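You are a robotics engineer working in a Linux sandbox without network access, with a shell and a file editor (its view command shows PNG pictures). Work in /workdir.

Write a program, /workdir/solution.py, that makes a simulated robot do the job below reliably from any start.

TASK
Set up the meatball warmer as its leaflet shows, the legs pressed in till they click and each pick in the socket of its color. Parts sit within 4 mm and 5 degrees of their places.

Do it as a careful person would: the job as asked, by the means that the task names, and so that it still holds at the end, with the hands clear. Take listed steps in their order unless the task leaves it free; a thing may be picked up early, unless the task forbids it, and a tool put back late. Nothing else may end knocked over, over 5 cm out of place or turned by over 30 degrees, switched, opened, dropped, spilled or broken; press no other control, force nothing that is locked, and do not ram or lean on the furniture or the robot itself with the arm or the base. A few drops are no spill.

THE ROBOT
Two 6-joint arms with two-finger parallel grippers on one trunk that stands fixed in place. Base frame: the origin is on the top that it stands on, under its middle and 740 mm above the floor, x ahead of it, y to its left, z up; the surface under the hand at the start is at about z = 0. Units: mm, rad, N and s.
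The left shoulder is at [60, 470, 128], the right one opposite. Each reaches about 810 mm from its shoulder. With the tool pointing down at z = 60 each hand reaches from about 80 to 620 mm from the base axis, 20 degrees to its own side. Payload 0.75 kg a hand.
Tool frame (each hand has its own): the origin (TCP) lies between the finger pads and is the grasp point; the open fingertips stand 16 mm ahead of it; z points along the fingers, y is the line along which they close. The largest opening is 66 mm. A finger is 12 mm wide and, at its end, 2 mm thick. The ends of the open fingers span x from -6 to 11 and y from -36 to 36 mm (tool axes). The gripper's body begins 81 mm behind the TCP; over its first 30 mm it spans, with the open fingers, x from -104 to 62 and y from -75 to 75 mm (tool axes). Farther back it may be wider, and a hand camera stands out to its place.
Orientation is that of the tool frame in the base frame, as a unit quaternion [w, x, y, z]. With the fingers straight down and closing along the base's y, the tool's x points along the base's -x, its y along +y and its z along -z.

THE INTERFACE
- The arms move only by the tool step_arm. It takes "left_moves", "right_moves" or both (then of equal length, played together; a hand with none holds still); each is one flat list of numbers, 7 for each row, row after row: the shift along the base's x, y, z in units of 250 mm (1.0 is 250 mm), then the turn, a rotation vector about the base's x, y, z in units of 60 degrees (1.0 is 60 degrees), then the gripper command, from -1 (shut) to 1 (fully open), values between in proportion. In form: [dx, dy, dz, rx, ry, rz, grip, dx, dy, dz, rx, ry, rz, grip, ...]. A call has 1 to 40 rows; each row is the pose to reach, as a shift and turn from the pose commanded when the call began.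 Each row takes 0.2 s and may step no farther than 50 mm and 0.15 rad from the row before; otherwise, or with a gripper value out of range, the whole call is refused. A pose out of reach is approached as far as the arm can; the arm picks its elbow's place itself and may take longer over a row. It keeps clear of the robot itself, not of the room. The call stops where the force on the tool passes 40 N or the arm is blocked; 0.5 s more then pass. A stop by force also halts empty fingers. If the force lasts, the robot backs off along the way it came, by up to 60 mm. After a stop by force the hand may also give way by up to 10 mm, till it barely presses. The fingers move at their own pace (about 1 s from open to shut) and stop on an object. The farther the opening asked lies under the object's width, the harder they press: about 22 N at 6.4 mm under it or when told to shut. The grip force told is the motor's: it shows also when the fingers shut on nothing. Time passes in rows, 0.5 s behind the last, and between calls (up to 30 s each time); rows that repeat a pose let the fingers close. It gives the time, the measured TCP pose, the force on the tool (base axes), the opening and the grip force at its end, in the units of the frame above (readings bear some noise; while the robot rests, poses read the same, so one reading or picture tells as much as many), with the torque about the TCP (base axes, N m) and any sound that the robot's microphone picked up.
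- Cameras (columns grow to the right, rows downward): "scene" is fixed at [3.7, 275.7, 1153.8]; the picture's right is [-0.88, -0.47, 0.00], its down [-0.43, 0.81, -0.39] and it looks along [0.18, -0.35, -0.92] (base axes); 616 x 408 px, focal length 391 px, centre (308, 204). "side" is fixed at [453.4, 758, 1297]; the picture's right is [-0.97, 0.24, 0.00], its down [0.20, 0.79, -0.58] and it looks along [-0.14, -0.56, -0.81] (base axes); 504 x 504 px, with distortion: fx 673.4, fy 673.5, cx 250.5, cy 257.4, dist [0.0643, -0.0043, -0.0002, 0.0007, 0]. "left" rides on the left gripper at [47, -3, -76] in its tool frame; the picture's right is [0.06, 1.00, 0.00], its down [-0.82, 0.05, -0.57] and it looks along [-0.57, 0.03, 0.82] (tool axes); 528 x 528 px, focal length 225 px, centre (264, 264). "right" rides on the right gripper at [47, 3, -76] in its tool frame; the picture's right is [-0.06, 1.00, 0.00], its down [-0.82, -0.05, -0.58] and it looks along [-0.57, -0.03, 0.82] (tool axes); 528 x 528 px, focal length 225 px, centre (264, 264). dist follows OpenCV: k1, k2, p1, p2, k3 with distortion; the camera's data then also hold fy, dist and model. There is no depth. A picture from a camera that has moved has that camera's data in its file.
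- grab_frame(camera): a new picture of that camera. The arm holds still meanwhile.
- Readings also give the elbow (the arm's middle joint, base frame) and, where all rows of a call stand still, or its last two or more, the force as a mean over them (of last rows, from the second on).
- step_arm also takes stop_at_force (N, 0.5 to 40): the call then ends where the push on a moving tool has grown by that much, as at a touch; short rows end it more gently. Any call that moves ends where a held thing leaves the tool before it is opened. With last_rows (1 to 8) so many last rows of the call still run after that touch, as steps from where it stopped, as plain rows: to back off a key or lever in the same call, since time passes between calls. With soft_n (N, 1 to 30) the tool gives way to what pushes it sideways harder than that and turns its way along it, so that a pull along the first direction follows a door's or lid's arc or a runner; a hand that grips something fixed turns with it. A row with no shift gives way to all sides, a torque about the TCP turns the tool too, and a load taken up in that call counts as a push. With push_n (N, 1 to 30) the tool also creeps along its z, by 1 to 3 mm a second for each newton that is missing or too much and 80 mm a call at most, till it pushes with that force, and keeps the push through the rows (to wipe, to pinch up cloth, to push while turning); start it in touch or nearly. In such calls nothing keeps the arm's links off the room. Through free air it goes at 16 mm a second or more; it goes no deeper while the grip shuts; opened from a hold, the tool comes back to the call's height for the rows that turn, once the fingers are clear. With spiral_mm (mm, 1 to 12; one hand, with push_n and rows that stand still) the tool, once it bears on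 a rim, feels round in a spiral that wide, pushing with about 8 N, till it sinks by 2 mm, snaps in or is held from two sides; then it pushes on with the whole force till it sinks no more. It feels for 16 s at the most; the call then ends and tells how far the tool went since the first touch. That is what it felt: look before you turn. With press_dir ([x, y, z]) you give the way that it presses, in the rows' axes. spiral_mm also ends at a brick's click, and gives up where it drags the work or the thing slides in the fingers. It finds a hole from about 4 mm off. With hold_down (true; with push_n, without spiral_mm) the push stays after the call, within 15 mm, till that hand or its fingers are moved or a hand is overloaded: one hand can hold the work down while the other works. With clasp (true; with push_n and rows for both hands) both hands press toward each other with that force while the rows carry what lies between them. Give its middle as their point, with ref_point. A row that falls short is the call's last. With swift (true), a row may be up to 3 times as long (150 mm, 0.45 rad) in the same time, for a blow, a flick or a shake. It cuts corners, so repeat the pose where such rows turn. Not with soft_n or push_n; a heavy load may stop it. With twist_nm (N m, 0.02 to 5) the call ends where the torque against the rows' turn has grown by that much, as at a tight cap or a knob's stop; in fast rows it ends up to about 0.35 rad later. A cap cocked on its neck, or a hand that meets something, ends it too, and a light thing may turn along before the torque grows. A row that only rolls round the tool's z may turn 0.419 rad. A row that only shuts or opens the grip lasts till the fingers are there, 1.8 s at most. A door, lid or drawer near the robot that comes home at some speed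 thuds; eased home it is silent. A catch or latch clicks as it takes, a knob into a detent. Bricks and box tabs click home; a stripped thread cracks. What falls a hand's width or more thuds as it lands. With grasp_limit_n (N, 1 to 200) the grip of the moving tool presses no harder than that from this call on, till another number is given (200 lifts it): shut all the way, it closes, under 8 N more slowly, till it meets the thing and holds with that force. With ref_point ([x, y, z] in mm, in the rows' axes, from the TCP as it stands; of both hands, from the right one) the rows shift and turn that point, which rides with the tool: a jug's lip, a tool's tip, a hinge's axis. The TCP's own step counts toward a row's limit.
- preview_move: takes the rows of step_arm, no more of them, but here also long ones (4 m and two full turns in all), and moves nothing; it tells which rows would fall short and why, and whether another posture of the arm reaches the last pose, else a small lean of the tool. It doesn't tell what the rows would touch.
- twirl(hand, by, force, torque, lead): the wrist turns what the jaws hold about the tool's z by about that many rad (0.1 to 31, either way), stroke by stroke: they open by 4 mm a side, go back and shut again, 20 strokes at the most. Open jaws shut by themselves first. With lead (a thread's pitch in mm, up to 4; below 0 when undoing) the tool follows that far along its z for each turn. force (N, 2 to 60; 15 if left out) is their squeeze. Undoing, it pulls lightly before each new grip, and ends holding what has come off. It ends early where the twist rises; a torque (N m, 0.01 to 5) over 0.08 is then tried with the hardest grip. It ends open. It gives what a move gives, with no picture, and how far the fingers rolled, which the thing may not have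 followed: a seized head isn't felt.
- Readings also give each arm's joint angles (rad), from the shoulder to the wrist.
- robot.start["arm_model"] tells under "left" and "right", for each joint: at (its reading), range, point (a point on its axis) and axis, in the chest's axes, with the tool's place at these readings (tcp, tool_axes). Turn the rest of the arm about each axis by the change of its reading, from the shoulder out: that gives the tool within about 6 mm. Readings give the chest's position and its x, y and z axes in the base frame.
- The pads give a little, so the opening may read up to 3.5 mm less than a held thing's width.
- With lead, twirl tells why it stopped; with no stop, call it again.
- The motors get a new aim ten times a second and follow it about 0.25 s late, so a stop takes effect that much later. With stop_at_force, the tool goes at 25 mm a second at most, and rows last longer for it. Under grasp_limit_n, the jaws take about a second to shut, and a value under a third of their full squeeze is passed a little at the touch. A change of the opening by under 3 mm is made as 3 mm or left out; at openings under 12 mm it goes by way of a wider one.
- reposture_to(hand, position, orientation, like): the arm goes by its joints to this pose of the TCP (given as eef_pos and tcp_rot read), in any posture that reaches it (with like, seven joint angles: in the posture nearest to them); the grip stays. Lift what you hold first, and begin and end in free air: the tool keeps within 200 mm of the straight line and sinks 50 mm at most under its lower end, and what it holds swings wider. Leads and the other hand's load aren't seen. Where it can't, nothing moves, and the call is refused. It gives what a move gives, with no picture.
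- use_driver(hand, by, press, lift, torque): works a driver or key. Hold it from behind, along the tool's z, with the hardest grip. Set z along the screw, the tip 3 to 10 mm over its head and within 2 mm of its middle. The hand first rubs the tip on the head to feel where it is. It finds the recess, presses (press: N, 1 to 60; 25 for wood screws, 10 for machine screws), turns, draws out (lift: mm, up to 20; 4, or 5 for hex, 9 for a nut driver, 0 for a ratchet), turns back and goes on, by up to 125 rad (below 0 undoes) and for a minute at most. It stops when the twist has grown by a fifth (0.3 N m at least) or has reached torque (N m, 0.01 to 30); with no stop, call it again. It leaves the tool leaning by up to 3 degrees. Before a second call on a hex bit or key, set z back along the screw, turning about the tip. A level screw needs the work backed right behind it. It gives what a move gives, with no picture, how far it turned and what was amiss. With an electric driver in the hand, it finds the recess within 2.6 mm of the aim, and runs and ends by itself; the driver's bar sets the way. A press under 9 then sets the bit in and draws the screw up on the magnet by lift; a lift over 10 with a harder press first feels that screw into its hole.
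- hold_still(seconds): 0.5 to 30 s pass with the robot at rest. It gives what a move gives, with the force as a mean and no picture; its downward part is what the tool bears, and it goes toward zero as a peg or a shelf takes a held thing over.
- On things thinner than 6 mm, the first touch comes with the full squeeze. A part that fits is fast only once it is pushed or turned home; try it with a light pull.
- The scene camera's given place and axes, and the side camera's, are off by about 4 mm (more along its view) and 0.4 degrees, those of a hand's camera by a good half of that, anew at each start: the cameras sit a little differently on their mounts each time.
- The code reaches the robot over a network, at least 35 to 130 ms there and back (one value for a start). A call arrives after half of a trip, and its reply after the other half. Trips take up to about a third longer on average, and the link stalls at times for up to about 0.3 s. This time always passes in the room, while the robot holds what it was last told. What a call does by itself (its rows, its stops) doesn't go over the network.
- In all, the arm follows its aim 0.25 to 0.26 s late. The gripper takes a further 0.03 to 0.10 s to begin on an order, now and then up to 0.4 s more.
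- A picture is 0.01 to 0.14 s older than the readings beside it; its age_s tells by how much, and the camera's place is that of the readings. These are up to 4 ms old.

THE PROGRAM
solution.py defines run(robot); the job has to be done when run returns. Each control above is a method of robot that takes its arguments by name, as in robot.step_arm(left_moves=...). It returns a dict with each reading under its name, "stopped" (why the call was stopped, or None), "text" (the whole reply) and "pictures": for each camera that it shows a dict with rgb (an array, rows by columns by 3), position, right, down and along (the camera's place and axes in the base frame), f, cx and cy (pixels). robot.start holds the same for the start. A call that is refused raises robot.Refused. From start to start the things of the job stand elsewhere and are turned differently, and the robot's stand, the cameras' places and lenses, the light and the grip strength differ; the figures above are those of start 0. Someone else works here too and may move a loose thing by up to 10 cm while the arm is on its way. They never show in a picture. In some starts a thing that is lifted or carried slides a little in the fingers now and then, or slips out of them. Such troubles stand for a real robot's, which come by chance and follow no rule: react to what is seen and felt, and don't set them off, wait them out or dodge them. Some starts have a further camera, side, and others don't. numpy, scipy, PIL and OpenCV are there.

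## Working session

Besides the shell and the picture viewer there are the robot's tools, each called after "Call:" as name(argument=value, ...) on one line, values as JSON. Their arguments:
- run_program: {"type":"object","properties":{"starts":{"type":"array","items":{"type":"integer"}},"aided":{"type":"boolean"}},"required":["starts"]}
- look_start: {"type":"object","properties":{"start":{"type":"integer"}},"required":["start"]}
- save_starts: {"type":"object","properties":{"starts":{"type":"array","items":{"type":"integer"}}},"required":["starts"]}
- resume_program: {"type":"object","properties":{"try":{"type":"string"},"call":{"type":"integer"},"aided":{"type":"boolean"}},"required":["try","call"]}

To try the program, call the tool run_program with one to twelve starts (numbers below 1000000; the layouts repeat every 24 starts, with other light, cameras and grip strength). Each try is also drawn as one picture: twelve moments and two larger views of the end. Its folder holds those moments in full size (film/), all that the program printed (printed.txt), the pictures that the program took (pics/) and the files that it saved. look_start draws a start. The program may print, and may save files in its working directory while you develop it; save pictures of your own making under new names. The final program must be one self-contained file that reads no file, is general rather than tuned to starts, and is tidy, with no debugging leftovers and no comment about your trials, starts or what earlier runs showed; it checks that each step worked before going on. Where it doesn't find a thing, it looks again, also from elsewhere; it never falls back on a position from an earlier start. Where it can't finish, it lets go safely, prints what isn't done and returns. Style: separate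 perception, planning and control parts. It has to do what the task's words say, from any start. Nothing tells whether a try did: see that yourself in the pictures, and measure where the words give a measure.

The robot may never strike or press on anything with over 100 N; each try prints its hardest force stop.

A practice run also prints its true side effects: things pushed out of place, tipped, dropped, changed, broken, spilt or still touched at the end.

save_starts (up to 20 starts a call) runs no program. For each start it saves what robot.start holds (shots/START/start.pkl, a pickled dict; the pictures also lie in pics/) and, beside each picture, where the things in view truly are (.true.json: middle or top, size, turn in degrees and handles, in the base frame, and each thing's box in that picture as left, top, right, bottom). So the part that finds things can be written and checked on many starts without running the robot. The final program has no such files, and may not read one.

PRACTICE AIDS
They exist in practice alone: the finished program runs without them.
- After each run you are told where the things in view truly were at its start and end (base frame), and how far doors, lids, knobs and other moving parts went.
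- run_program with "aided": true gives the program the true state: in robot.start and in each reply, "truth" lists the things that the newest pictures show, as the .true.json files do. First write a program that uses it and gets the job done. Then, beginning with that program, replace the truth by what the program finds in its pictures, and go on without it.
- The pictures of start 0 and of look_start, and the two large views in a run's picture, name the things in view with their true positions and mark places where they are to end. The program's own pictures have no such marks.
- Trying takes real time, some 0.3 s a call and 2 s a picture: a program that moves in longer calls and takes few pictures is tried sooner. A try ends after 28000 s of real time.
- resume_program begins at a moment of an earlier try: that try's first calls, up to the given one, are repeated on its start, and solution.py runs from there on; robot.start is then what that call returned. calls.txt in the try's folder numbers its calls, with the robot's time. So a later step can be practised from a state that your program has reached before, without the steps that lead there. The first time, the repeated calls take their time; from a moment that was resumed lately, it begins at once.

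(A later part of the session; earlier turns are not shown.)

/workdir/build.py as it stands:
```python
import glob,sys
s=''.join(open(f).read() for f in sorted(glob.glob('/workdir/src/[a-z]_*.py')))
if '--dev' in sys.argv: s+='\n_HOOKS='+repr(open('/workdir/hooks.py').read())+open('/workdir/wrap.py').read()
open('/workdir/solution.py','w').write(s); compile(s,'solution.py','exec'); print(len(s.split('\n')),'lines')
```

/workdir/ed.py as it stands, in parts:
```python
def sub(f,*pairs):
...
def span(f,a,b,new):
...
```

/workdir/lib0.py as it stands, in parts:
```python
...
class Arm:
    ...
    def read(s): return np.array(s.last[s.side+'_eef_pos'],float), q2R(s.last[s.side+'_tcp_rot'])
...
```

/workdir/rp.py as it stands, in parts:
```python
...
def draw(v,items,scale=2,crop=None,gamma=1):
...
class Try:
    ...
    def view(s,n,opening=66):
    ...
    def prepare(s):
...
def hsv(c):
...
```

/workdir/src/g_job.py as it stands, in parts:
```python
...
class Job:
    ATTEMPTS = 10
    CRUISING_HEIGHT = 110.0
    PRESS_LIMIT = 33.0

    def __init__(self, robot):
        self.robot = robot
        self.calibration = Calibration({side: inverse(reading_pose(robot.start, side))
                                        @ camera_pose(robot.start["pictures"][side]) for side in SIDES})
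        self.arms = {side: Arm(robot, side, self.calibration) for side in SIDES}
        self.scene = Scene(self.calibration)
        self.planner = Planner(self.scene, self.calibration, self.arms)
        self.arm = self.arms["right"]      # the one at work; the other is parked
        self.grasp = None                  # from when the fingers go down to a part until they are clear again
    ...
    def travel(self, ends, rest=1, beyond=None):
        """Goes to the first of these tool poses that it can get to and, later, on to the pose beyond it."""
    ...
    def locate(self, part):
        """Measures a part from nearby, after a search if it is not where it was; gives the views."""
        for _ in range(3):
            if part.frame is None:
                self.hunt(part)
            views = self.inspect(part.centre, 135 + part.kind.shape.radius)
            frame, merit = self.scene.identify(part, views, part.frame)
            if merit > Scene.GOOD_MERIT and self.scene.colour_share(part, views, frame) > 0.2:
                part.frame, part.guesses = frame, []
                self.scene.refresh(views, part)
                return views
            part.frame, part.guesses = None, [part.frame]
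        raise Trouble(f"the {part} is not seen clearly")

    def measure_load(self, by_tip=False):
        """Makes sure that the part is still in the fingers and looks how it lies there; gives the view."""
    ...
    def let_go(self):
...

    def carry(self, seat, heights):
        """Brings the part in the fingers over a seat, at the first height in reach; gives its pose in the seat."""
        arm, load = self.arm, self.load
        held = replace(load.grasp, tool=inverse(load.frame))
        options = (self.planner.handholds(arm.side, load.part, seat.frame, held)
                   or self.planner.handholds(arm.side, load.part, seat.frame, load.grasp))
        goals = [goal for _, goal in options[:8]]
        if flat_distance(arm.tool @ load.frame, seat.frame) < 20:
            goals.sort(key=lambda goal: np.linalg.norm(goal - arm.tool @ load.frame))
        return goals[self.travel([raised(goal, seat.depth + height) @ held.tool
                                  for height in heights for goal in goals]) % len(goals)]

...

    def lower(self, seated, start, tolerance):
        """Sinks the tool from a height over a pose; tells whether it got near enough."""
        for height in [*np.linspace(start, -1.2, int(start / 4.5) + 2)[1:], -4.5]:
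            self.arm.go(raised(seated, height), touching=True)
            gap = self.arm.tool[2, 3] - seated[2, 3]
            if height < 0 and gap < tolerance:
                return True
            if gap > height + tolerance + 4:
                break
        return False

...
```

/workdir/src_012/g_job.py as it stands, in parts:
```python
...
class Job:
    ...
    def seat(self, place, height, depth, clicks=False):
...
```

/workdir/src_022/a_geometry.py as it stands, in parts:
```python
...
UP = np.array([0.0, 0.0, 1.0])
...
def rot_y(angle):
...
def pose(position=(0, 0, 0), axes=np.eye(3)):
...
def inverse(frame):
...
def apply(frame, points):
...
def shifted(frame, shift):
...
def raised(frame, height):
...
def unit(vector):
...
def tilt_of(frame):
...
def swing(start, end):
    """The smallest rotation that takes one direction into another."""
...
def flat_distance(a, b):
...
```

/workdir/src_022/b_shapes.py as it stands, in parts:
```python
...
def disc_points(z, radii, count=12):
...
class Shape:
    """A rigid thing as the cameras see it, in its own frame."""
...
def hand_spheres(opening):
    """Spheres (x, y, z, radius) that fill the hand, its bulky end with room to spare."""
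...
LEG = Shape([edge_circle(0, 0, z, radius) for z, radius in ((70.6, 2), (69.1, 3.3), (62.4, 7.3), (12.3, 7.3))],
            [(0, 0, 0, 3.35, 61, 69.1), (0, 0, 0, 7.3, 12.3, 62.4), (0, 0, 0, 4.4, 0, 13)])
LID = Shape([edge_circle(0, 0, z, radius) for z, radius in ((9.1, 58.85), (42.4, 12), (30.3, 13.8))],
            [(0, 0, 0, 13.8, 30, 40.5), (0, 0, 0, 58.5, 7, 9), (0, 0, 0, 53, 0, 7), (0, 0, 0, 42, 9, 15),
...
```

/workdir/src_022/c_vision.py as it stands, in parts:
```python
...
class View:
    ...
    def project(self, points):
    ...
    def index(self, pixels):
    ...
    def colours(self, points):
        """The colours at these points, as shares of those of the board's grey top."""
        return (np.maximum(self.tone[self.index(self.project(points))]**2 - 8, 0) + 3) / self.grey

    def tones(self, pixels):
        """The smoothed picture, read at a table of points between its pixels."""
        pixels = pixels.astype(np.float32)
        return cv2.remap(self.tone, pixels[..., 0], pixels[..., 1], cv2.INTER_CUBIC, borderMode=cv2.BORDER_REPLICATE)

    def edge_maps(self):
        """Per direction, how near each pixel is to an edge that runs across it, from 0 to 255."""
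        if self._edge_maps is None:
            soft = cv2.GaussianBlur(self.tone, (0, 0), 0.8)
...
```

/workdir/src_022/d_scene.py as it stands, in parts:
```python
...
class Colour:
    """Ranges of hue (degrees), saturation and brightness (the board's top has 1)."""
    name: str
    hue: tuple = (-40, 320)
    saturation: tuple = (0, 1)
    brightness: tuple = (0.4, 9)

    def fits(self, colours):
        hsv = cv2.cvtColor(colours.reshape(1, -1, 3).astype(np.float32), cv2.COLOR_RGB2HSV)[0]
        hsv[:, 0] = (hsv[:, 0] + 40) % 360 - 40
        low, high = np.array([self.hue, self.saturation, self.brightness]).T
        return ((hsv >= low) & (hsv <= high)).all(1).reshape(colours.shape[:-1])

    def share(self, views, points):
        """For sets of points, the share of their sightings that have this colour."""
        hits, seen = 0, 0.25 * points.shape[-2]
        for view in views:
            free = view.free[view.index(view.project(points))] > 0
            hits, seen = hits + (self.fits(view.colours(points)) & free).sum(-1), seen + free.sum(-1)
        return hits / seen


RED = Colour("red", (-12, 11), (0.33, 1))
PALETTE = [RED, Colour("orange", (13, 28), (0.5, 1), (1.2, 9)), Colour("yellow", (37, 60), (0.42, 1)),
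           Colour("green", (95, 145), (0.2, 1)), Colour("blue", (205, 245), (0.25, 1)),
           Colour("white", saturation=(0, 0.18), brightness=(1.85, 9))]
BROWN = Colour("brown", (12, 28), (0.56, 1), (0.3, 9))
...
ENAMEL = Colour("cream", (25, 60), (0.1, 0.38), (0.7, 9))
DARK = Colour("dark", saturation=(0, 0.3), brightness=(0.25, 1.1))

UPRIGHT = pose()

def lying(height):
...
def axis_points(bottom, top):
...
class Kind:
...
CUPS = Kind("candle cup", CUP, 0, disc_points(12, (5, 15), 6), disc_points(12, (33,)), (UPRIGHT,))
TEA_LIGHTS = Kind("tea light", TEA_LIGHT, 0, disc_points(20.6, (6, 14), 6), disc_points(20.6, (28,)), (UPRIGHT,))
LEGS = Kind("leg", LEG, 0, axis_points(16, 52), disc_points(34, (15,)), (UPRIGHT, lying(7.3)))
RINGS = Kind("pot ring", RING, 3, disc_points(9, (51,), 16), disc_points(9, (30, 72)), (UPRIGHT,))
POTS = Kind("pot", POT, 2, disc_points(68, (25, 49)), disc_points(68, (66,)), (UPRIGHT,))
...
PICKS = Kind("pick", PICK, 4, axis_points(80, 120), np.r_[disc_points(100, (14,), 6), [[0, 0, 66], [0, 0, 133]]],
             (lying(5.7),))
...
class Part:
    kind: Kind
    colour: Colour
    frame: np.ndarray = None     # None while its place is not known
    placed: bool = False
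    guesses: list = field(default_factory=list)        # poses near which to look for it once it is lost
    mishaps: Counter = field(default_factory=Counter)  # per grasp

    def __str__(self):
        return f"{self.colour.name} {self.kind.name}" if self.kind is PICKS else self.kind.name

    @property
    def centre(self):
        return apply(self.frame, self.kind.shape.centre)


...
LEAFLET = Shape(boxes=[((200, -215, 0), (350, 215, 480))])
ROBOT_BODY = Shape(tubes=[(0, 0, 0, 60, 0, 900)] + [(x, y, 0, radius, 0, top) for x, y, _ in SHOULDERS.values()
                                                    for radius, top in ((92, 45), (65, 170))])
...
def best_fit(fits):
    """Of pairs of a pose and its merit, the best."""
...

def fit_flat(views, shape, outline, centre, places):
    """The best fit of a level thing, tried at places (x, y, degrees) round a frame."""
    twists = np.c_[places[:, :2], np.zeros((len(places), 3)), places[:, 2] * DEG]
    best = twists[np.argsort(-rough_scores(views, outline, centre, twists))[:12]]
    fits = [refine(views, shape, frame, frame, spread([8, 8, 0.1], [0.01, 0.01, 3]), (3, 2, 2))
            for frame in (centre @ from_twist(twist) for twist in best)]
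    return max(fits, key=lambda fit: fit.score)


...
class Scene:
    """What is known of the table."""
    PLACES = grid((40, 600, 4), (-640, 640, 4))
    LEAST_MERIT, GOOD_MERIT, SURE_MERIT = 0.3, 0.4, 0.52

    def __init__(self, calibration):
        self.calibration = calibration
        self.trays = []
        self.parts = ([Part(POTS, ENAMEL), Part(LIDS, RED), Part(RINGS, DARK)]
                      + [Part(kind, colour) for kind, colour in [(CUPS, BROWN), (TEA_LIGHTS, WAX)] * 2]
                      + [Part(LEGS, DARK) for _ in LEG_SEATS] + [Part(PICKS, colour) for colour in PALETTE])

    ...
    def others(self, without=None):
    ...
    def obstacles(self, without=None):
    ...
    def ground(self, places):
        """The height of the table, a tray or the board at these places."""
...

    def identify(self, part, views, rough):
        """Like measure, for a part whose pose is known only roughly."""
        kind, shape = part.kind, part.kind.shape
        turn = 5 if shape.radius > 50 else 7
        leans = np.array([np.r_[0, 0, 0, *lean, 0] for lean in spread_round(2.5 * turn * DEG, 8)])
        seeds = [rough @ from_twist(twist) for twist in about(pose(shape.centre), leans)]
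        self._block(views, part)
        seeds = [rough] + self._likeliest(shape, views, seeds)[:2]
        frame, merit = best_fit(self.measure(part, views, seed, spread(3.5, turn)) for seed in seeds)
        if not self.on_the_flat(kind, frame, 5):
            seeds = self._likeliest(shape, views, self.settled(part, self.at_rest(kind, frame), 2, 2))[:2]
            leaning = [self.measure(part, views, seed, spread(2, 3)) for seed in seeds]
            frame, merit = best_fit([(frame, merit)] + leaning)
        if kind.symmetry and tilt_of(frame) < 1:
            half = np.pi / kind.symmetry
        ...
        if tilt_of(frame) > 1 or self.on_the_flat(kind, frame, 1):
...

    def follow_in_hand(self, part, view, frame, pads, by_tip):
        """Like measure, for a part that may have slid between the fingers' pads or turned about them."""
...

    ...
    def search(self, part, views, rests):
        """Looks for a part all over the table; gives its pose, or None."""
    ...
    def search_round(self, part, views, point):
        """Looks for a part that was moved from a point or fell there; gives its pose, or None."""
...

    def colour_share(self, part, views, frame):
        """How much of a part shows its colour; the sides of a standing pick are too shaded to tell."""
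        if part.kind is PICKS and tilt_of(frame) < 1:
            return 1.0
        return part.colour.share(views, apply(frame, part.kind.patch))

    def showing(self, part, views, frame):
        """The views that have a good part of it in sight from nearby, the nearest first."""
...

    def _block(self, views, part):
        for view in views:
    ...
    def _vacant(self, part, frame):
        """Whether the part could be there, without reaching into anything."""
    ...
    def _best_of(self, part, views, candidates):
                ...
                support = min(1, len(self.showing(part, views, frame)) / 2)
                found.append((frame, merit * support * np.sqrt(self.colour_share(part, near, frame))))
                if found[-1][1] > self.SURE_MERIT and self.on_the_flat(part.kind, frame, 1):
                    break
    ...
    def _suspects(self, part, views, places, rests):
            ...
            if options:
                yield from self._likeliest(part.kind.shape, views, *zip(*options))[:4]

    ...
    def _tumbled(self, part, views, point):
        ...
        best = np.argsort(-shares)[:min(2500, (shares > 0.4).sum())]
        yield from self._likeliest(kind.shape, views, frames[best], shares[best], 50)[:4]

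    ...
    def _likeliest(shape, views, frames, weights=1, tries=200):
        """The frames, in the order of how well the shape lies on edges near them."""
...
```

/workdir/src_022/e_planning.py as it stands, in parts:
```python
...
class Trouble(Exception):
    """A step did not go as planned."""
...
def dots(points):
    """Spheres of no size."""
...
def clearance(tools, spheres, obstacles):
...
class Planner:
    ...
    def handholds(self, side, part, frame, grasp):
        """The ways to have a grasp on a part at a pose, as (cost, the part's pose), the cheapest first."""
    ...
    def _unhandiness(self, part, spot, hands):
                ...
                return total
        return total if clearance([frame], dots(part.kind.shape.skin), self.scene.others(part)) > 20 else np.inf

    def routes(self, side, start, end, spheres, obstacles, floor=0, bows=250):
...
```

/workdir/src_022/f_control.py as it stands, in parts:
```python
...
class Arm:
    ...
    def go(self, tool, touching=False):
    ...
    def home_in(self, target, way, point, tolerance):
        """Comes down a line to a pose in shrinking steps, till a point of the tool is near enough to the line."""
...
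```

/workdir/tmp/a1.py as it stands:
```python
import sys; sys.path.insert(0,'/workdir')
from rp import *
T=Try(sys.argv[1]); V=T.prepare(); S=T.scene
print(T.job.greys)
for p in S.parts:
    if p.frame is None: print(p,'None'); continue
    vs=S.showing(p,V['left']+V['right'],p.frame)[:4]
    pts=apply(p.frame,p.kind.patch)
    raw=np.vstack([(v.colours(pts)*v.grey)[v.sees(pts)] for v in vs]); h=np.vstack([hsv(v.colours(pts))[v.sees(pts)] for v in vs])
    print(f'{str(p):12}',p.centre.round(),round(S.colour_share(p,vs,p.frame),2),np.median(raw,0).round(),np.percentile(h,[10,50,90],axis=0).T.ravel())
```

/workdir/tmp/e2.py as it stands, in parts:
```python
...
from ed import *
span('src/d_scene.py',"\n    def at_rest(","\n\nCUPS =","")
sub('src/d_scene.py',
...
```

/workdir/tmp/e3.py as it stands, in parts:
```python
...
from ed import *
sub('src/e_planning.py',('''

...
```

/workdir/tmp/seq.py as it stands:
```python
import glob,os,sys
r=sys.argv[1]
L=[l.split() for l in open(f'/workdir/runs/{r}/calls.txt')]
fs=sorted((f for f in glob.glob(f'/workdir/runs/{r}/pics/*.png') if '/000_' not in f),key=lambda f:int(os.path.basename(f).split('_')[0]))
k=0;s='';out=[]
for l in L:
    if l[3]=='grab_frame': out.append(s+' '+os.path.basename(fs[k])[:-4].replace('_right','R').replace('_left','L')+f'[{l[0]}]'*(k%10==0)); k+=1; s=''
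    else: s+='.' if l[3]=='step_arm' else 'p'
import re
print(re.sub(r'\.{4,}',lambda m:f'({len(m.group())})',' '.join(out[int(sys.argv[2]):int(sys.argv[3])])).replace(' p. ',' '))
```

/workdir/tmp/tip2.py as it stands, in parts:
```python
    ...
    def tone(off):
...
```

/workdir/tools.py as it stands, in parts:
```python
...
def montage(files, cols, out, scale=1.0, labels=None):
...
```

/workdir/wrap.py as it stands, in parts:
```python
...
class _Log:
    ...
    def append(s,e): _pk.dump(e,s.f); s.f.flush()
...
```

```bash
cd /workdir && cat ed.py && cat > tmp/e1.py <<'E'
import sys; sys.path.insert(0,'/workdir')
from ed import *
sub('src/c_vision.py',
('''        """The colours at these points, as shares of those of the board's grey top."""
        return (np.maximum(self.tone[self.index(self.project(points))]**2 - 8, 0) + 3) / self.grey
''','''        """The colours at these points, as shares of those of the board's grey top.

        Overexposed green and red are raised a little, as the brightest things all have warm colours.
        """
        levels = np.maximum(self.tone[self.index(self.project(points))]**2 - 8, 0) + 3
        colours = levels / self.grey
        for channel, gain in ((1, 1.0), (0, 1.08)):
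            likely = np.maximum(gain * colours[..., channel], 1.06 * colours[..., channel + 1])
            colours[..., channel] = np.where(levels[..., channel] > 250, likely, colours[..., channel])
        return colours
'''))
sub('src/d_scene.py',
('''    brightness: tuple = (0.4, 9)

''','''    brightness: tuple = (0.4, 9)
    glint: float = np.inf      # the brightness from which on a highlight on metal counts as well

'''),
('''        return ((hsv >= low) & (hsv <= high)).all(1).reshape(colours.shape[:-1])
''','''        glints = (hsv[:, 1] < 0.18) & (hsv[:, 2] > self.glint)
        return (((hsv >= low) & (hsv <= high)).all(1) | glints).reshape(colours.shape[:-1])
'''),
('''DARK = Colour("dark", saturation=(0, 0.3), brightness=(0.25, 1.1))
''','''DARK = Colour("dark", saturation=(0, 0.3), brightness=(0.25, 1.1))
STEEL = replace(DARK, glint=1.75)
'''),
('''LEGS = Kind("leg", LEG, 0, axis_points(16, 52), disc_points(34, (15,)), (UPRIGHT, lying(7.3)))
''','''LEGS = Kind("leg", LEG, 0, axis_points(16, 52) + np.outer([0, 4, -4] * 3, [0, 1, 0]), disc_points(34, (15,)),
            (UPRIGHT, lying(7.3)))
'''),
('Part(LEGS, DARK)','Part(LEGS, STEEL)'),
('''    mishaps: Counter''','''    false_leads: list = field(default_factory=list)    # points at which a close look has not found it since
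    mishaps: Counter'''),
('''    def colour_share(self, part, views, frame):
        """How much of a part shows its colour; the sides of a standing pick are too shaded to tell."""
        if part.kind is PICKS and tilt_of(frame) < 1:
            return 1.0
        return part.colour.share(views, apply(frame, part.kind.patch))
''','''    def colour_share(self, part, views, frame, merit):
        """How much of a part shows its colour, as far as that is needed to tell what it is.

        The sides of a standing pick are too shaded to tell, and the other parts can be told by clear edges alone.
        """
        least = float(tilt_of(frame) < 1) if part.kind is PICKS else 0.4 * (merit > self.CLEAR_MERIT)
        return max(least, part.colour.share(views, apply(frame, part.kind.patch)))
'''),
('LEAST_MERIT, GOOD_MERIT, SURE_MERIT = 0.3, 0.4, 0.52','LEAST_MERIT, GOOD_MERIT, SURE_MERIT, CLEAR_MERIT = 0.3, 0.4, 0.52, 0.65'),
('''                found.append((frame, merit * support * np.sqrt(self.colour_share(part, near, frame))))
''','''                for lead in part.false_leads:
                    support *= 0.75 if np.linalg.norm(apply(frame, part.kind.shape.centre) - lead) < 15 else 1
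                found.append((frame, merit * support * np.sqrt(self.colour_share(part, near, frame, merit))))
'''))
sub('src/g_job.py',
('''self.scene.colour_share(part, views, frame) > 0.2:
                part.frame, part.guesses = frame, []
''','''self.scene.colour_share(part, views, frame, merit) > 0.2:
                part.frame, part.guesses, part.false_leads = frame, [], []
'''),
('''            part.frame, part.guesses = None, [part.frame]
''','''            part.false_leads.append(part.centre)
            part.frame, part.guesses = None, part.guesses or [part.frame]
'''))
E
python3 tmp/e1.py && sed -i 's/S.colour_share(p,vs,p.frame)/S.colour_share(p,vs,p.frame,0)/' tmp/a1.py && python3 tmp/a1.py 022s2031 && python3 tmp/a1.py 022s2035 | grep -E "leg|None"; grep -n "colour_share" *.py | grep -v solution
```

```text
def sub(f,*pairs):
    f='/workdir/'+f; s=open(f).read()
    for a,b in pairs:
        assert a in s,(f,a); s=s.replace(a,b)
    open(f,'w').write(s)
def span(f,a,b,new):
    f='/workdir/'+f; s=open(f).read(); i=s.index(a); j=s.index(b,i) if b else len(s); open(f,'w').write(s[:i]+new+s[j:])
{'left': array([112.29, 102.51,  96.86]), 'right': array([129.43, 123.1 , 119.99])}
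pot          [413. 272.  44.] 0.83 [155. 132. 106.] [37.53 41.57 46.6   0.11  0.2   0.27  1.06  1.38  2.19]
lid          [295. 169.  29.] 0.88 [194.  63.  52.] [2.61 3.62 4.72 0.37 0.69 0.8  1.54 1.73 1.96]
pot ring     [182. 326.  15.] 0.92 [73. 65. 60.] [ 6.8  24.19 40.37  0.04  0.05  0.08  0.5   0.65  0.75]
candle cup   [ 131. -272.    7.] 0.92 [142.  78.  43.] [21.3  22.02 22.95  0.66  0.67  0.69  0.79  1.1   1.4 ]
tea light    [ 467. -463.   23.] 0.94 [279. 249. 222.] [29.67 34.9  42.65  0.11  0.13  0.15  1.78  2.15  2.21]
candle cup   [ 322. -453.   17.] 0.65 [239. 152.  87.] [21.06 22.57 41.73  0.16  0.66  0.73  0.84  1.84  2.22]
tea light    [ 396. -486.   20.] 0.68 [217. 196. 172.] [36.64 38.59 40.28  0.14  0.15  0.2   0.98  1.68  1.8 ]
leg          [ 213. -363.   45.] 0.86 [ 98. 103.  97.] [ 35.99 152.18 165.79   0.03   0.08   0.1    0.71   0.83   1.14]
leg          [ 214. -254.   45.] 0.92 [102. 102.  97.] [ 26.43 145.5  164.53   0.04   0.08   0.11   0.74   0.84   1.23]
leg          [ 214. -308.   45.] 0.88 [100. 105.  99.] [ 74.97 156.45 173.32   0.03   0.08   0.1    0.71   0.85   1.74]
red pick     [ 349. -322.   16.] 0.94 [235.  76.  67.] [1.68 2.91 3.26 0.36 0.69 0.72 1.53 1.81 2.15]
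orange pick  [ 390. -322.   16.] 0.71 [273. 149.  79.] [22.68 24.43 27.38  0.41  0.64  0.75  1.82  2.11  2.15]
yellow pick  [ 469. -323.   16.] 0.94 [220. 186.  60.] [42.18 48.35 51.91  0.44  0.68  0.86  0.86  1.7   2.12]
green pick   [ 269. -321.   16.] 0.94 [101. 165. 101.] [124.1  125.95 127.93   0.22   0.41   0.54   1.22   1.34   1.73]
blue pick    [ 429. -323.   16.] 0.94 [106. 135. 206.] [220.28 221.66 225.63   0.32   0.52   0.62   1.49   1.71   1.79]
white pick   [ 310. -322.   16.] 0.91 [310. 278. 255.] [ 29.13  29.13 122.2    0.08   0.11   0.11   2.17   2.39   2.41]
leg          [ 209. -316.   45.] 0.84 [73. 77. 70.] [ 15.68 144.84 159.87   0.02   0.08   0.1    0.75   0.85   1.12]
leg          [ 212. -206.   45.] 0.88 [80. 83. 76.] [ 26.99 146.94 164.03   0.04   0.08   0.1    0.85   0.93   1.04]
leg          [ 212. -261.   45.] 0.86 [80. 83. 76.] [ 20.35 137.66 161.74   0.04   0.07   0.1    0.81   0.93   1.18]
fake.py:47:    Scene.search=Scene.search_round=search; Scene._likeliest=None; Scene.follow_in_hand=lambda s,p,v,f,*a:(f,.8); Scene.colour_share=lambda *a:1; Scene.still_there=lambda *a:True; _NOW['fake']=1
hooks.py:24:_quietly('identify',lambda r,s,p,V,f:(_meas(r,0,s,p,V,f),_dump(s,p,V,f,None,None,r),trace('      colour',float(s.colour_share(p,V,r[0]))) if not _NOW.get('fake') else 0))
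```

```bash
cd /workdir && sed -i 's/s.colour_share(p,V,r\[0\])/s.colour_share(p,V,r[0],0)/' hooks.py && python3 tmp/seq.py 022_start2031 28 70 && cat > tmp/a2.py <<'E'
import sys; sys.path.insert(0,'/workdir')
from rp import *
T=Try('022s2035'); V=T.prepare(); S=T.scene
leg=[p for p in S.parts if p.kind is LEGS][0]
for p in S.parts:
    if p.kind in (CUPS,TEA_LIGHTS,LEGS): p.frame=None
for ns,pt in (((498,501),[300,-400,17]),((504,507),[330,-380,17]),((458,461),[215,-260,17]),((465,468),[215,-260,17])):
    vs=[T.view(n) for n in ns]; t=time.time()
    f=S.search_round(leg,vs,np.array(pt,float))
    if f is None: print(ns,None); continue
    fr,m=S.identify(leg,vs,f); print(ns,apply(fr,LEG.centre),fr[:3,2],round(m,2),round(S.colour_share(leg,vs,fr,0),2),round(time.time()-t))
vs=[T.view(n) for n in T.order if 511<=n<=544]; t=time.time()
f=S.search(leg,vs,LEGS.rests); print('all',apply(f,LEG.centre),f[:3,2],time.time()-t)
E
python3 tmp/a2.py
```

```text
p. 109R 113R 117R[99] 120R (8) 130R 134R (9)p. 147R 150R 154R 158R 161R (8) 171R 175R[150] (8)p. 187R 190R 193R 197R 200R (8) 210R 213R (10)p. 227R 231R 234R[204] 237R 241R 244R 247R 250R 253R 256R 259R 263R 266R[234] 269R 272R 275R p.p. 281L 284L 287L 290L 294L 297L
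(498, 501) [ 292.28 -409.04   17.3 ] [ 0.98  0.19 -0.  ] 0.7 0.74 4
(504, 507) [ 291.72 -409.04   17.3 ] [ 0.98  0.18 -0.  ] 0.69 0.69 59
(458, 461) [ 294.77 -323.34   42.96] [-0.39  0.19  0.9 ] 0.42 0.89 56
(465, 468) [ 168.85 -268.78   14.65] [-0.96 -0.01 -0.29] 0.57 0.49 44
all [394.13  -2.91  56.91] [0.04 0.03 1.  ] 19.010192155838013
```

```bash
cd /workdir && cat > tmp/a2.py <<'E'
import sys; sys.path.insert(0,'/workdir')
from rp import *
T=Try('022s2035'); V=T.prepare(); S=T.scene
leg=[p for p in S.parts if p.kind is LEGS][0]
for p in S.parts:
    if p.kind in (CUPS,TEA_LIGHTS,LEGS): p.frame=None
vs=[T.view(n) for n in (458,461)]; pt=np.array([215,-260,17.])
o=S.identify; res=[]
def idf(p,v,r):
    f,m=o(p,v,r); res.append((f,m)); print(apply(r,LEG.centre),r[:3,2],'->',apply(f,LEG.centre),f[:3,2],round(m,2),round(S.colour_share(leg,v,f,0),2),S._vacant(leg,f),len(S.showing(leg,vs,f))); return f,m
S.identify=idf
f=S.search_round(leg,vs,pt)
tr=pose([168.85,-268.78,14.65],swing(UP,unit(np.array([-.96,-.01,-.29]))))@pose(-LEG.centre); idf(leg,vs,tr)
montage([draw(v,[(LEG,res[-1][0]),(LEG,f)],1) for v in vs],2,'tmp/m.png',1,[str(v.n) for v in vs])
E
python3 tmp/a2.py
```

```text
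[ 291.   -312.     44.55] [0. 0. 1.] -> [ 292.55 -309.64   48.48] [-0.36 -0.29  0.89] 0.33 0.89 True 2
[ 239.   -120.     34.55] [0. 0. 1.] -> [ 229.96 -122.28   26.51] [-0.17 -0.4   0.9 ] 0.4 0.1 True 2
[ 291.   -328.     44.55] [0. 0. 1.] -> [ 294.73 -323.34   42.64] [-0.39  0.19  0.9 ] 0.41 0.89 True 2
[ 299.   -132.     54.55] [0. 0. 1.] -> [ 309.62 -136.02   56.28] [-0.04 -0.04  1.  ] 0.44 0.35 True 2
[ 266.47 -135.86   27.3 ] [-0.97  0.26  0.  ] -> [ 262.71 -134.58   27.3 ] [-1.    0.01  0.  ] 0.39 0.87 True 2
[ 266.45 -136.     27.3 ] [-1.  0.  0.] -> [ 262.88 -134.52   27.3 ] [-1.    0.01  0.  ] 0.39 0.87 True 2
[ 343.   -264.55   17.3 ] [-0. -1.  0.] -> [ 340.46 -252.21   17.3 ] [-0. -1.  0.] 0.33 0.25 True 2
[ 266.52 -131.72   27.3 ] [-0.87  0.5   0.  ] -> [ 262.76 -134.33   27.3 ] [-1.    0.02  0.  ] 0.39 0.87 True 2
[ 185.  -266.    17.1] [1. 0. 0.] -> [ 181.   -269.27   17.3 ] [0.99 0.17 0.  ] 0.39 0.59 True 2
[ 179.   -266.     16.84] [0.98 0.05 0.2 ] -> [ 182.   -268.91   17.3 ] [ 0.99  0.17 -0.  ] 0.37 0.74 True 2
[ 191.  -278.    17.1] [0.87 0.5  0.  ] -> [ 182.57 -269.23   17.3 ] [ 0.98  0.19 -0.  ] 0.37 0.64 True 2
[ 179.   -272.     16.91] [ 0.96 -0.22  0.17] -> [ 180.94 -269.26   17.3 ] [0.99 0.17 0.  ] 0.38 0.64 True 2
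[ 168.85 -268.78   14.65] [-0.96 -0.01 -0.29] -> [ 168.54 -269.65   13.84] [-0.95  0.   -0.31] 0.6 0.64 True 2
```

View /workdir/tmp/m.png

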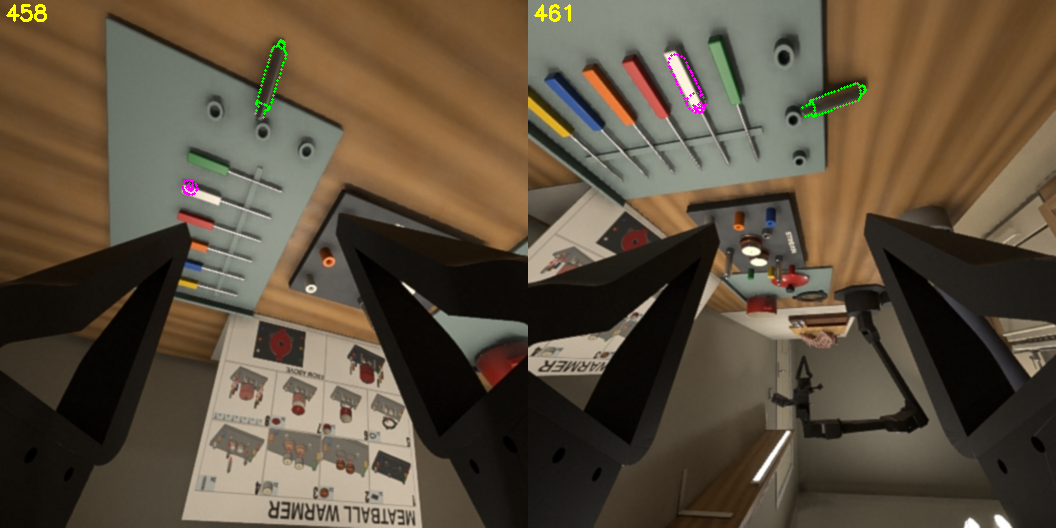

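```bash
cd /workdir && cat > tmp/e1.py <<'E'
import sys; sys.path.insert(0,'/workdir')
from ed import *
span('src/d_scene.py','    glint: float','RED = Colour','''    shiny: bool = False

    def fits(self, colours):
        hsv = cv2.cvtColor(colours.reshape(1, -1, 3).astype(np.float32), cv2.COLOR_RGB2HSV)[0]
        hsv[:, 0] = (hsv[:, 0] + 40) % 360 - 40
        low, high = np.array([self.hue, self.saturation, self.brightness]).T
        return ((hsv >= low) & (hsv <= high)).all(1).reshape(colours.shape[:-1])

    def share(self, views, points):
        """For sets of points, the share of their sightings that have this colour; on metal some may be highlights."""
        hits, highlights, seen = 0, 0, 0.25 * points.shape[-2]
        for view in views:
            free, colours = view.free[view.index(view.project(points))] > 0, view.colours(points)
            hits, seen = hits + (self.fits(colours) & free).sum(-1), seen + free.sum(-1)
            if self.shiny:
                highlights = highlights + (WHITE.fits(colours) & free).sum(-1)
        return (hits + np.minimum(highlights, 2 + hits / 2)) / seen


''')
sub('src/d_scene.py',
('''RED = Colour("red", (-12, 11), (0.33, 1))
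''','''RED = Colour("red", (-12, 11), (0.33, 1))
WHITE = Colour("white", saturation=(0, 0.18), brightness=(1.85, 9))
'''),
(''' (0.25, 1)),
           Colour("white", saturation=(0, 0.18), brightness=(1.85, 9))]''',''' (0.25, 1)), WHITE]'''),
('replace(DARK, glint=1.75)','replace(DARK, shiny=True)'),
('''def fit_flat(''','''def distinct(shape, frames):
    """Those frames in which a shape's axis lies clearly otherwise than in all frames given before."""
    given = []
    for frame in frames:
        axis = apply(frame, shape.centre + np.outer([-25, 25], UP))
        if all(np.linalg.norm(axis - other, axis=1).max() > 14 for other in given):
            given.append(axis)
            yield frame


def fit_flat('''),
('''yield from self._likeliest(part.kind.shape, views, *zip(*options))[:4]''','''yield from islice(distinct(part.kind.shape, self._likeliest(part.kind.shape, views, *zip(*options))), 4)'''),
('''yield from self._likeliest(kind.shape, views, frames[best], shares[best], 50)[:4]''','''yield from islice(distinct(kind.shape, self._likeliest(kind.shape, views, frames[best], shares[best], 50)), 5)'''))
E
python3 tmp/e1.py; python3 tmp/a2.py
```

```text
[ 291.   -316.     44.55] [0. 0. 1.] -> [ 294.63 -324.09   40.31] [-0.42  0.24  0.87] 0.41 0.17 True 2
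[ 239.   -120.     34.55] [0. 0. 1.] -> [ 229.96 -122.28   26.51] [-0.17 -0.4   0.9 ] 0.4 0.1 True 2
[ 299.   -132.     54.55] [0. 0. 1.] -> [ 309.62 -136.02   56.28] [-0.04 -0.04  1.  ] 0.44 0.35 True 2
[ 239.   -136.     34.55] [0. 0. 1.] -> [ 232.45 -136.53   26.53] [-0.12 -0.37  0.92] 0.39 0.0 True 2
[ 266.47 -135.86   27.3 ] [-0.97  0.26  0.  ] -> [ 262.71 -134.58   27.3 ] [-1.    0.01  0.  ] 0.39 0.87 True 2
[ 303.14 -283.47   17.3 ] [0.26 0.97 0.  ] -> [ 305.18 -282.69   17.3 ] [ 0.18  0.98 -0.  ] 0.37 0.58 False 1
[ 326.45 -136.     27.3 ] [-1.  0.  0.] -> [ 330.92 -134.64   27.3 ] [-1.    0.01 -0.  ] 0.31 0.69 True 2
[ 191.55 -268.     17.3 ] [1. 0. 0.] -> [ 181.51 -269.12   17.3 ] [0.99 0.17 0.  ] 0.38 0.64 True 2
[ 185.  -266.    17.1] [1. 0. 0.] -> [ 181.   -269.27   17.3 ] [0.99 0.17 0.  ] 0.39 0.59 True 2
[ 191.  -278.    17.1] [0.87 0.5  0.  ] -> [ 182.57 -269.23   17.3 ] [ 0.98  0.19 -0.  ] 0.37 0.64 True 2
[ 161.   -266.     12.91] [ 0.95 -0.17  0.26] -> [ 163.76 -269.87   12.63] [0.97 0.02 0.24] 0.47 0.74 True 2
[ 167.   -266.     14.05] [-0.97 -0.03 -0.26] -> [ 168.5  -269.66   13.86] [-0.95  0.   -0.3 ] 0.61 0.54 True 2
[ 173.   -272.     15.58] [ 0.9  -0.3   0.32] -> [ 167.63 -269.66   13.08] [ 0.97 -0.    0.25] 0.47 0.54 True 2
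[ 168.85 -268.78   14.65] [-0.96 -0.01 -0.29] -> [ 168.54 -269.65   13.84] [-0.95  0.   -0.31] 0.6 0.64 True 2
```

```bash
cd /workdir && cat > tmp/e1.py <<'E'
import sys; sys.path.insert(0,'/workdir')
from ed import *
s=open('/workdir/src/d_scene.py').read()
i=s.index('    def identify('); j=s.index('    def follow_in_hand(')
body=s[i:j]
new_id='''    def identify(self, part, views, rough):
        """Like measure, for a part whose pose is known only roughly; a fallen leg is tried both ways round."""
        fits = [self._fit_widely(part, views, rough)]
        if part.kind is LEGS and tilt_of(fits[0][0]) > 1:
            fits.append(self._fit_widely(part, views, fits[0][0] @ LEG_END_FOR_END))
        return best_fit(fits)

'''
body=body.replace('def identify(','def _fit_widely(').replace('"""Like measure, for a part whose pose is known only roughly."""','"""The best fit near a pose, leaning on something or level."""')
s=s[:i]+new_id+s[j:]
s=s.replace('    def _block(self, views, part):',body+'    def _block(self, views, part):')
open('/workdir/src/d_scene.py','w').write(s)
sub('src/b_shapes.py',('''LID = Shape(''','''LEG_END_FOR_END = pose([0, 0, 74.7], rot_y(np.pi))
LID = Shape('''))
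span('src/g_job.py','    def carry(','    def lower(','''    def tool_for(self, seat, goal):
        """The tool's pose with the part in the fingers at a goal, or None if the hand has no room there.

        On a stopover, a part that has turned in the fingers may be left to turn back as it meets the ground.
        """
        load = self.load
        tools = [goal @ inverse(load.frame)] + [goal @ load.grasp.tool] * (not seat.final)
        gaps = clearance(tools, hand_spheres(self.arm.width), self.scene.obstacles(load.part))
        return next((tool for tool, gap in zip(tools, gaps) if gap > -self.LEEWAY), None)

    def carry(self, seat, heights):
        """Brings the part in the fingers over a seat, at the first height in reach; gives its pose in the seat."""
        arm, load = self.arm, self.load
        held = replace(load.grasp, tool=inverse(load.frame))
        options = (self.planner.handholds(arm.side, load.part, seat.frame, held)
                   or self.planner.handholds(arm.side, load.part, seat.frame, load.grasp))
        goals = [goal for _, goal in options[:8] if self.tool_for(seat, goal) is not None]
        if flat_distance(arm.tool @ load.frame, seat.frame) < 20:
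            goals.sort(key=lambda goal: np.linalg.norm(goal - arm.tool @ load.frame))
        return goals[self.travel([raised(self.tool_for(seat, goal), seat.depth + height)
                                  for height in heights for goal in goals]) % len(goals)]

    def put(self, seat):
        """Sets the part in the fingers down on a seat."""
        arm, load = self.arm, self.load
        part = load.part
        # A single camera judges depth least well, so later tries aim a little nearer or farther.
        for aside in (0, 0, 0.9, -0.9, 0):
            if part.kind.shape.radius > 50:      # a long part that has turned in the fingers needs more room
                self.carry(seat, (55, 35, 16))
                self.measure_load(by_tip=part.kind is PICKS and seat.final and not load.grasp.blind)
            goal = self.carry(seat, (16,))
            view = self.measure_load()
            seated = self.tool_for(seat, goal)
            if seated is None:
                continue
            seated = shifted(inverse(view.correction) @ seated, aside * np.cross(seated[:3, 1], UP))
            arm.home_in(raised(seated, seat.depth + 3), UP, load.frame[:3, 3], 0.6)
            if self.lower(raised(seated, seat.proud), seat.depth + 3 - seat.proud, 2.5 if seat.final else 7):
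                part.frame = goal
                self.let_go()
                return
            arm.go(raised(seated, seat.depth + 16))
        raise Trouble(f"the {part} does not go into its place")

''')
sub('src/g_job.py',('''    PRESS_LIMIT = 33.0
''','''    PRESS_LIMIT = 33.0
    LEEWAY = 6.0             # how far the hand's padded model may reach into things
'''))
sub('src/e_planning.py',
('''        return total if clearance([frame], dots(part.kind.shape.skin), self.scene.others(part)) > 20 else np.inf
''','''        things = self.scene.others(part) + [(ROBOT_BODY, pose()), (LEAFLET, self.scene.board)]
        return total if clearance([frame], dots(part.kind.shape.skin), things) > 20 else np.inf
'''))
E
python3 tmp/e1.py; grep -n "def tilt_of" -A4 src/a_geometry.py; grep -n "def raised" -A4 src/a_geometry.py; cat fakeall.sh; cat hooks.py | cut -c1-220
```

```text
94:def tilt_of(frame):
95-    return np.arccos(np.clip(frame[2, 2], -1, 1))
96-
97-
98-def swing(start, end):
73:def raised(frame, height):
74-    return shifted(frame, UP * height)
75-
76-
77-def turned(frame, angle):
cd /workdir; export OMP_NUM_THREADS=1 OPENBLAS_NUM_THREADS=1
(timeout 1500 python3 fake.py ${1:-0 1 2 3 4 5 6 7 8 9 10 11} > tmp/a.txt 2>&1 & timeout 1500 python3 fake.py ${2:-12 13 14 15 16 17 18 19 20 21 22 23} > tmp/b.txt 2>&1; wait); cat tmp/a.txt tmp/b.txt | cut -c1-200 | head -60
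def _bf(job,f): 
    t=_tw(inverse(job.scene.board)@f); return t
def _tilt(f): return f[:2,2]/DEG
_hook(Arm,'home_in',lambda r,n,s,t,way,p,tol: trace('    home_in',n,apply(s.tool,p)-apply(t,p),_tw(inverse(t)@s.tool)[3:]))
_hook(Job,'calibrate',lambda r,n,s: trace('calibrated',s.arm.side,s.calibration.values[:2],s.calibration.values[s.calibration.SLICES[s.arm.side]][:6]/DEG))
_hook(Job,'travel',lambda r,n,s,e,*x,**k: r and trace('    travel option',r))
_hook(Job,'prepare',lambda r,n,s: trace('found',' '.join('%s%s'%(str(p).split()[-1],None if p.frame is None else p.centre.round()) for p in s.scene.parts)))
_hook(Scene,'register',lambda r,n,s,v,*a: trace('      register',v.tool[:3,3]-(inverse(v.correction)@v.tool)[:3,3],_tw(v.correction)[3:]))
def _meas(r,n,s,p,V,f,*a):
    if _NOW.get('quiet'): return
    d=_tw(inverse(f)@r[0]); trace('      measure',p,len(V),'merit',float(r[1]),'moved',apply(r[0],p.kind.shape.centre)-apply(f,p.kind.shape.centre),d[3:])
_hook(Scene,'measure',_meas)
def _quietly(name,after):
    f=getattr(Scene,name)
    def g(s,*a):
        q=_NOW.get('quiet'); _NOW['quiet']=1; r=f(s,*a); _NOW['quiet']=q
        if not q: after(r,s,*a)
        return r
    setattr(Scene,name,g)
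def _searched(r,s,p,V,*a):
    if _NOW['clock']>0 and any(q.placed for q in s.parts) or p.guesses or r is None:
        trace('  SEARCH',p,len(V),None if r is None else (apply(r,p.kind.shape.centre),r[:3,2])); _dump(s,p,V,p.guesses,'search',a,(r,0))
_quietly('search',_searched); _quietly('search_round',_searched)
_quietly('identify',lambda r,s,p,V,f:(_meas(r,0,s,p,V,f),_dump(s,p,V,f,None,None,r),trace('      colour',float(s.colour_share(p,V,r[0],0))) if not _NOW.get('fake') else 0))
_quietly('still_there',lambda r,s,p,V: r or trace('  NOT THERE',p))
_hook(Job,'locate',lambda r,n,s,p: trace('LOCATED',p,s.arm.side,apply(inverse(s.scene.board),p.frame[:3,3]),'tilt',_tilt(p.frame),'yaw',float(heading((inverse(s.scene.board)@p.frame)[:,0])/DEG)))
_hook(Planner,'plan',lambda r,n,s,p,seat,w,G=None: trace('  plan',r[0],float(r[1][0].cost),'grasp',(G or GRASPS[p.kind]+RESCUE_GRASPS.get(p.kind,[])).index(r[1][0].grasp),'to',r[2].frame[:3,3],r[2].frame[:3,2],'q',s.cali
_hook(Job,'grab',lambda r,n,s,p,*a: trace('  GRABBED',p,'width',float(s.arm.width),'in hand',_tw(r.frame@r.grasp.tool)))
_hook(Job,'measure_load',lambda r,n,s,**k: trace('    load',_tw(inverse(PADS)@s.load.frame@s.load.grasp.tool@PADS),'width',float(s.arm.width),'q',s.arm.joints))
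_hook(Job,'lower',lambda r,n,s,t,*a: trace('    lower',r,n,apply(s.arm.tool,s.load.frame[:3,3])-apply(t,s.load.frame[:3,3]),'F',np.array(s.arm.reading[s.arm.side+'_force'])))
_hook(Job,'press',lambda r,n,s,*a: trace('    PRESS',r,n))
_hook(Job,'put',lambda r,n,s,seat: trace('  PUT'))
_hook(Job,'advance',lambda *a: 0)
_hook(Job,'recover',lambda r,n,s,seat: trace('  RECOVERED',n))
_hook(Job,'review',lambda r,n,s: trace('REVIEWED',n))
_hook(Job,'assemble',lambda r,n,s,p,seat: trace('DONE',p,float(seat.error(p.kind,p.frame))))

_DUMP=[]
_m=Scene.measure
def _measure(s,p,V,f,d,pivot=None):
    r=_m(s,p,V,f,d,pivot)
    if not _NOW.get('quiet'): _dump(s,p,V,f,d,pivot,r)
    return r
def _dump(s,p,V,f,d,pivot,r):
    _DUMP.append(dict(n=_NOW['n'],part=str(p),index=s.parts.index(p),prior=f,doubt=d,pivot=pivot,frame=r[0],merit=r[1],board=s.board,frames=[q.frame for q in s.parts],trays=s.trays,views=[dict(n=v.n,camera=v.camera,tool=
Scene.measure=_measure
_v=Calibration.view
def _view(s,side,picture,opening):
    v=_v(s,side,picture,opening); v.n=_NOW['n']; v.opening=opening; return v
Calibration.view=_view

_STATES=[]
def _state(job,why,**more):
    c=job.calibration; L=job.load
    _STATES.append(dict(n=_NOW['n'],why=why,cal={k:v for k,v in c.__dict__.items() if k!='sightings'},trays=job.scene.trays,frames=[q.frame for q in job.scene.parts],placed=[q.placed for q in job.scene.parts],
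        side=job.arm.side,readings={k:{a:b for a,b in v.reading.items() if a not in('pictures','truth')} for k,v in job.arms.items()},aims={k:v.aim for k,v in job.arms.items()},
        load=L and dict(index=job.scene.parts.index(L.part),grasp=L.grasp.__dict__,frame=L.frame,origin=L.origin),seats={job.scene.parts.index(p):s.__dict__ for p,s in job.seats.items()},**more))
_ji=Job.__init__
def _jinit(s,r): _ji(s,r); _NOW['job']=s
Job.__init__=_jinit
def _on_trouble(owner,name,more):
    f=getattr(owner,name)
    def g(*a,**k):
        try: return f(*a,**k)
        except Trouble as e:
            if len(_STATES)<60: _state(_NOW['job'],name+': '+str(e),**more(*a,**k))
            raise
    setattr(owner,name,g)
_on_trouble(Job,'travel',lambda s,e,rest=1,beyond=None:dict(ends=list(e),beyond=beyond))
_on_trouble(Planner,'plan',lambda s,p,*a:dict(index=s.scene.parts.index(p)))
```

```bash
cd /workdir && python3 build.py --dev && nproc && (bash fakeall.sh > tmp/fakeall.txt 2>&1 &) ; sleep 570; cat tmp/a.txt tmp/b.txt | cut -c1-200
```

```text
2100 lines
2
0 sim 1115 cpu 48 cover 3 plans 22 max cost 5.32 options 0 ['right 5.32 7 to [87.8 24.7 5.7]', 'left 4.16 1 to [389.8 60.2 21.7]']
1 sim 1113 cpu 60 cover 3 plans 22 max cost 4.98 options 0 ['right 4.36 4 to [ 156.8 -252.2', 'left 4.87 0 to [398.5 64.6 21.7]']
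2 sim 1099 cpu 44 cover 3 plans 22 max cost 5.25 options 0 ['right 5.25 9 to [ 65.9 185.4', 'left 4.54 1 to [385.9 66.9 21.7]']
3 sim 1115 cpu 52 cover 3 plans 22 max cost 5.13 options 0 ['right 4.29 4 to [ 169.4 -259.5', 'left 4.86 0 to [402.7 59.6 21.7]']
4 sim 1142 cpu 68 cover 2 plans 22 max cost 5.06 options 0 ['right 4.63 6 to [ 158.4 -209.6', 'left 4.93 0 to [384.9 111.4 21.7]']
5 sim 1083 cpu 52 cover 3 plans 22 max cost 5.14 options 0 ['right 5.14 9 to [ 71.2 188.4', 'left 4.32 1 to [395.2 65.4 21.7]']
6 sim 1111 cpu 48 cover 2 plans 22 max cost 5.73 options 0 ['right 5.73 2 to [81.6 16.6 5.7]', 'left 4.18 1 to [378.2 59.7 21.7]']
7 sim 1091 cpu 42 cover 3 plans 22 max cost 5.16 options 0 ['right 5.16 9 to [ 71.2 188.4', 'left 4.34 1 to [394.3 68. 21.7]']
8 sim 1149 cpu 67 cover 3 plans 22 max cost 6.16 options 0 ['right 5.20 6 to [ 147.4 -209.6', 'left 6.02 0 to [372.7 109.6 21.7]']
9 sim 1111 cpu 43 cover 3 plans 22 max cost 5.16 options 0 ['right 4.37 4 to [ 167.1 -245.4', 'left 5.16 0 to [393.1 74.2 21.7]']
12 sim 1088 cpu 48 cover 3 plans 22 max cost 5.52 options 0 ['right 5.52 9 to [ 78.4 201.1', 'left 4.62 1 to [380.6 69.4 21.7]']
13 sim 1098 cpu 56 cover 3 plans 22 max cost 5.3 options 0 ['right 5.30 9 to [ 81.3 201.7', 'left 4.43 1 to [389.2 70.3 21.7]']
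14 sim 1123 cpu 45 cover 2 plans 22 max cost 4.89 options 0 ['right 4.89 8 to [288.9 81. 15.7]', 'left 3.24 0 to [384.3 10.7 21.7]']
15 sim 1094 cpu 49 cover 3 plans 22 max cost 5.29 options 0 ['right 5.29 9 to [ 68. 192.', 'left 4.57 1 to [385. 68.5 21.7]']
16 sim 1081 cpu 52 cover 3 plans 22 max cost 5.17 options 0 ['right 5.17 9 to [ 64.7 184.6', 'left 4.34 1 to [394. 72.2 21.7]']
17 sim 1138 cpu 62 cover 3 plans 22 max cost 5.05 options 0 ['right 4.60 6 to [ 160.5 -206.1', 'left 4.50 0 to [391.2 121.6 21.7]']
18 sim 1113 cpu 44 cover 2 plans 22 max cost 5.34 options 0 ['right 5.34 7 to [85.9 16.8 5.7]', 'left 4.25 1 to [390.6 62.4 21.7]']
19 sim 1137 cpu 60 cover 3 plans 22 max cost 5.77 options 0 ['right 4.65 6 to [ 159.4 -201.8', 'left 4.43 0 to [391.6 117.9 21.7]']
20 sim 1117 cpu 44 cover 3 plans 22 max cost 5.28 options 0 ['right 5.28 7 to [87.7 15.5 5.7]', 'left 4.11 1 to [390.2 56.2 21.7]']
21 sim 1111 cpu 46 cover 3 plans 22 max cost 5.57 options 0 ['right 5.57 2 to [84.2 15.2 5.7]', 'left 4.24 1 to [384.2 63.6 21.7]']
22 sim 1100 cpu 54 cover 2 plans 22 max cost 5.13 options 0 ['right 5.13 7 to [93.7 14. 5.7]', 'left 4.15 1 to [394.8 60. 21.7]']
```

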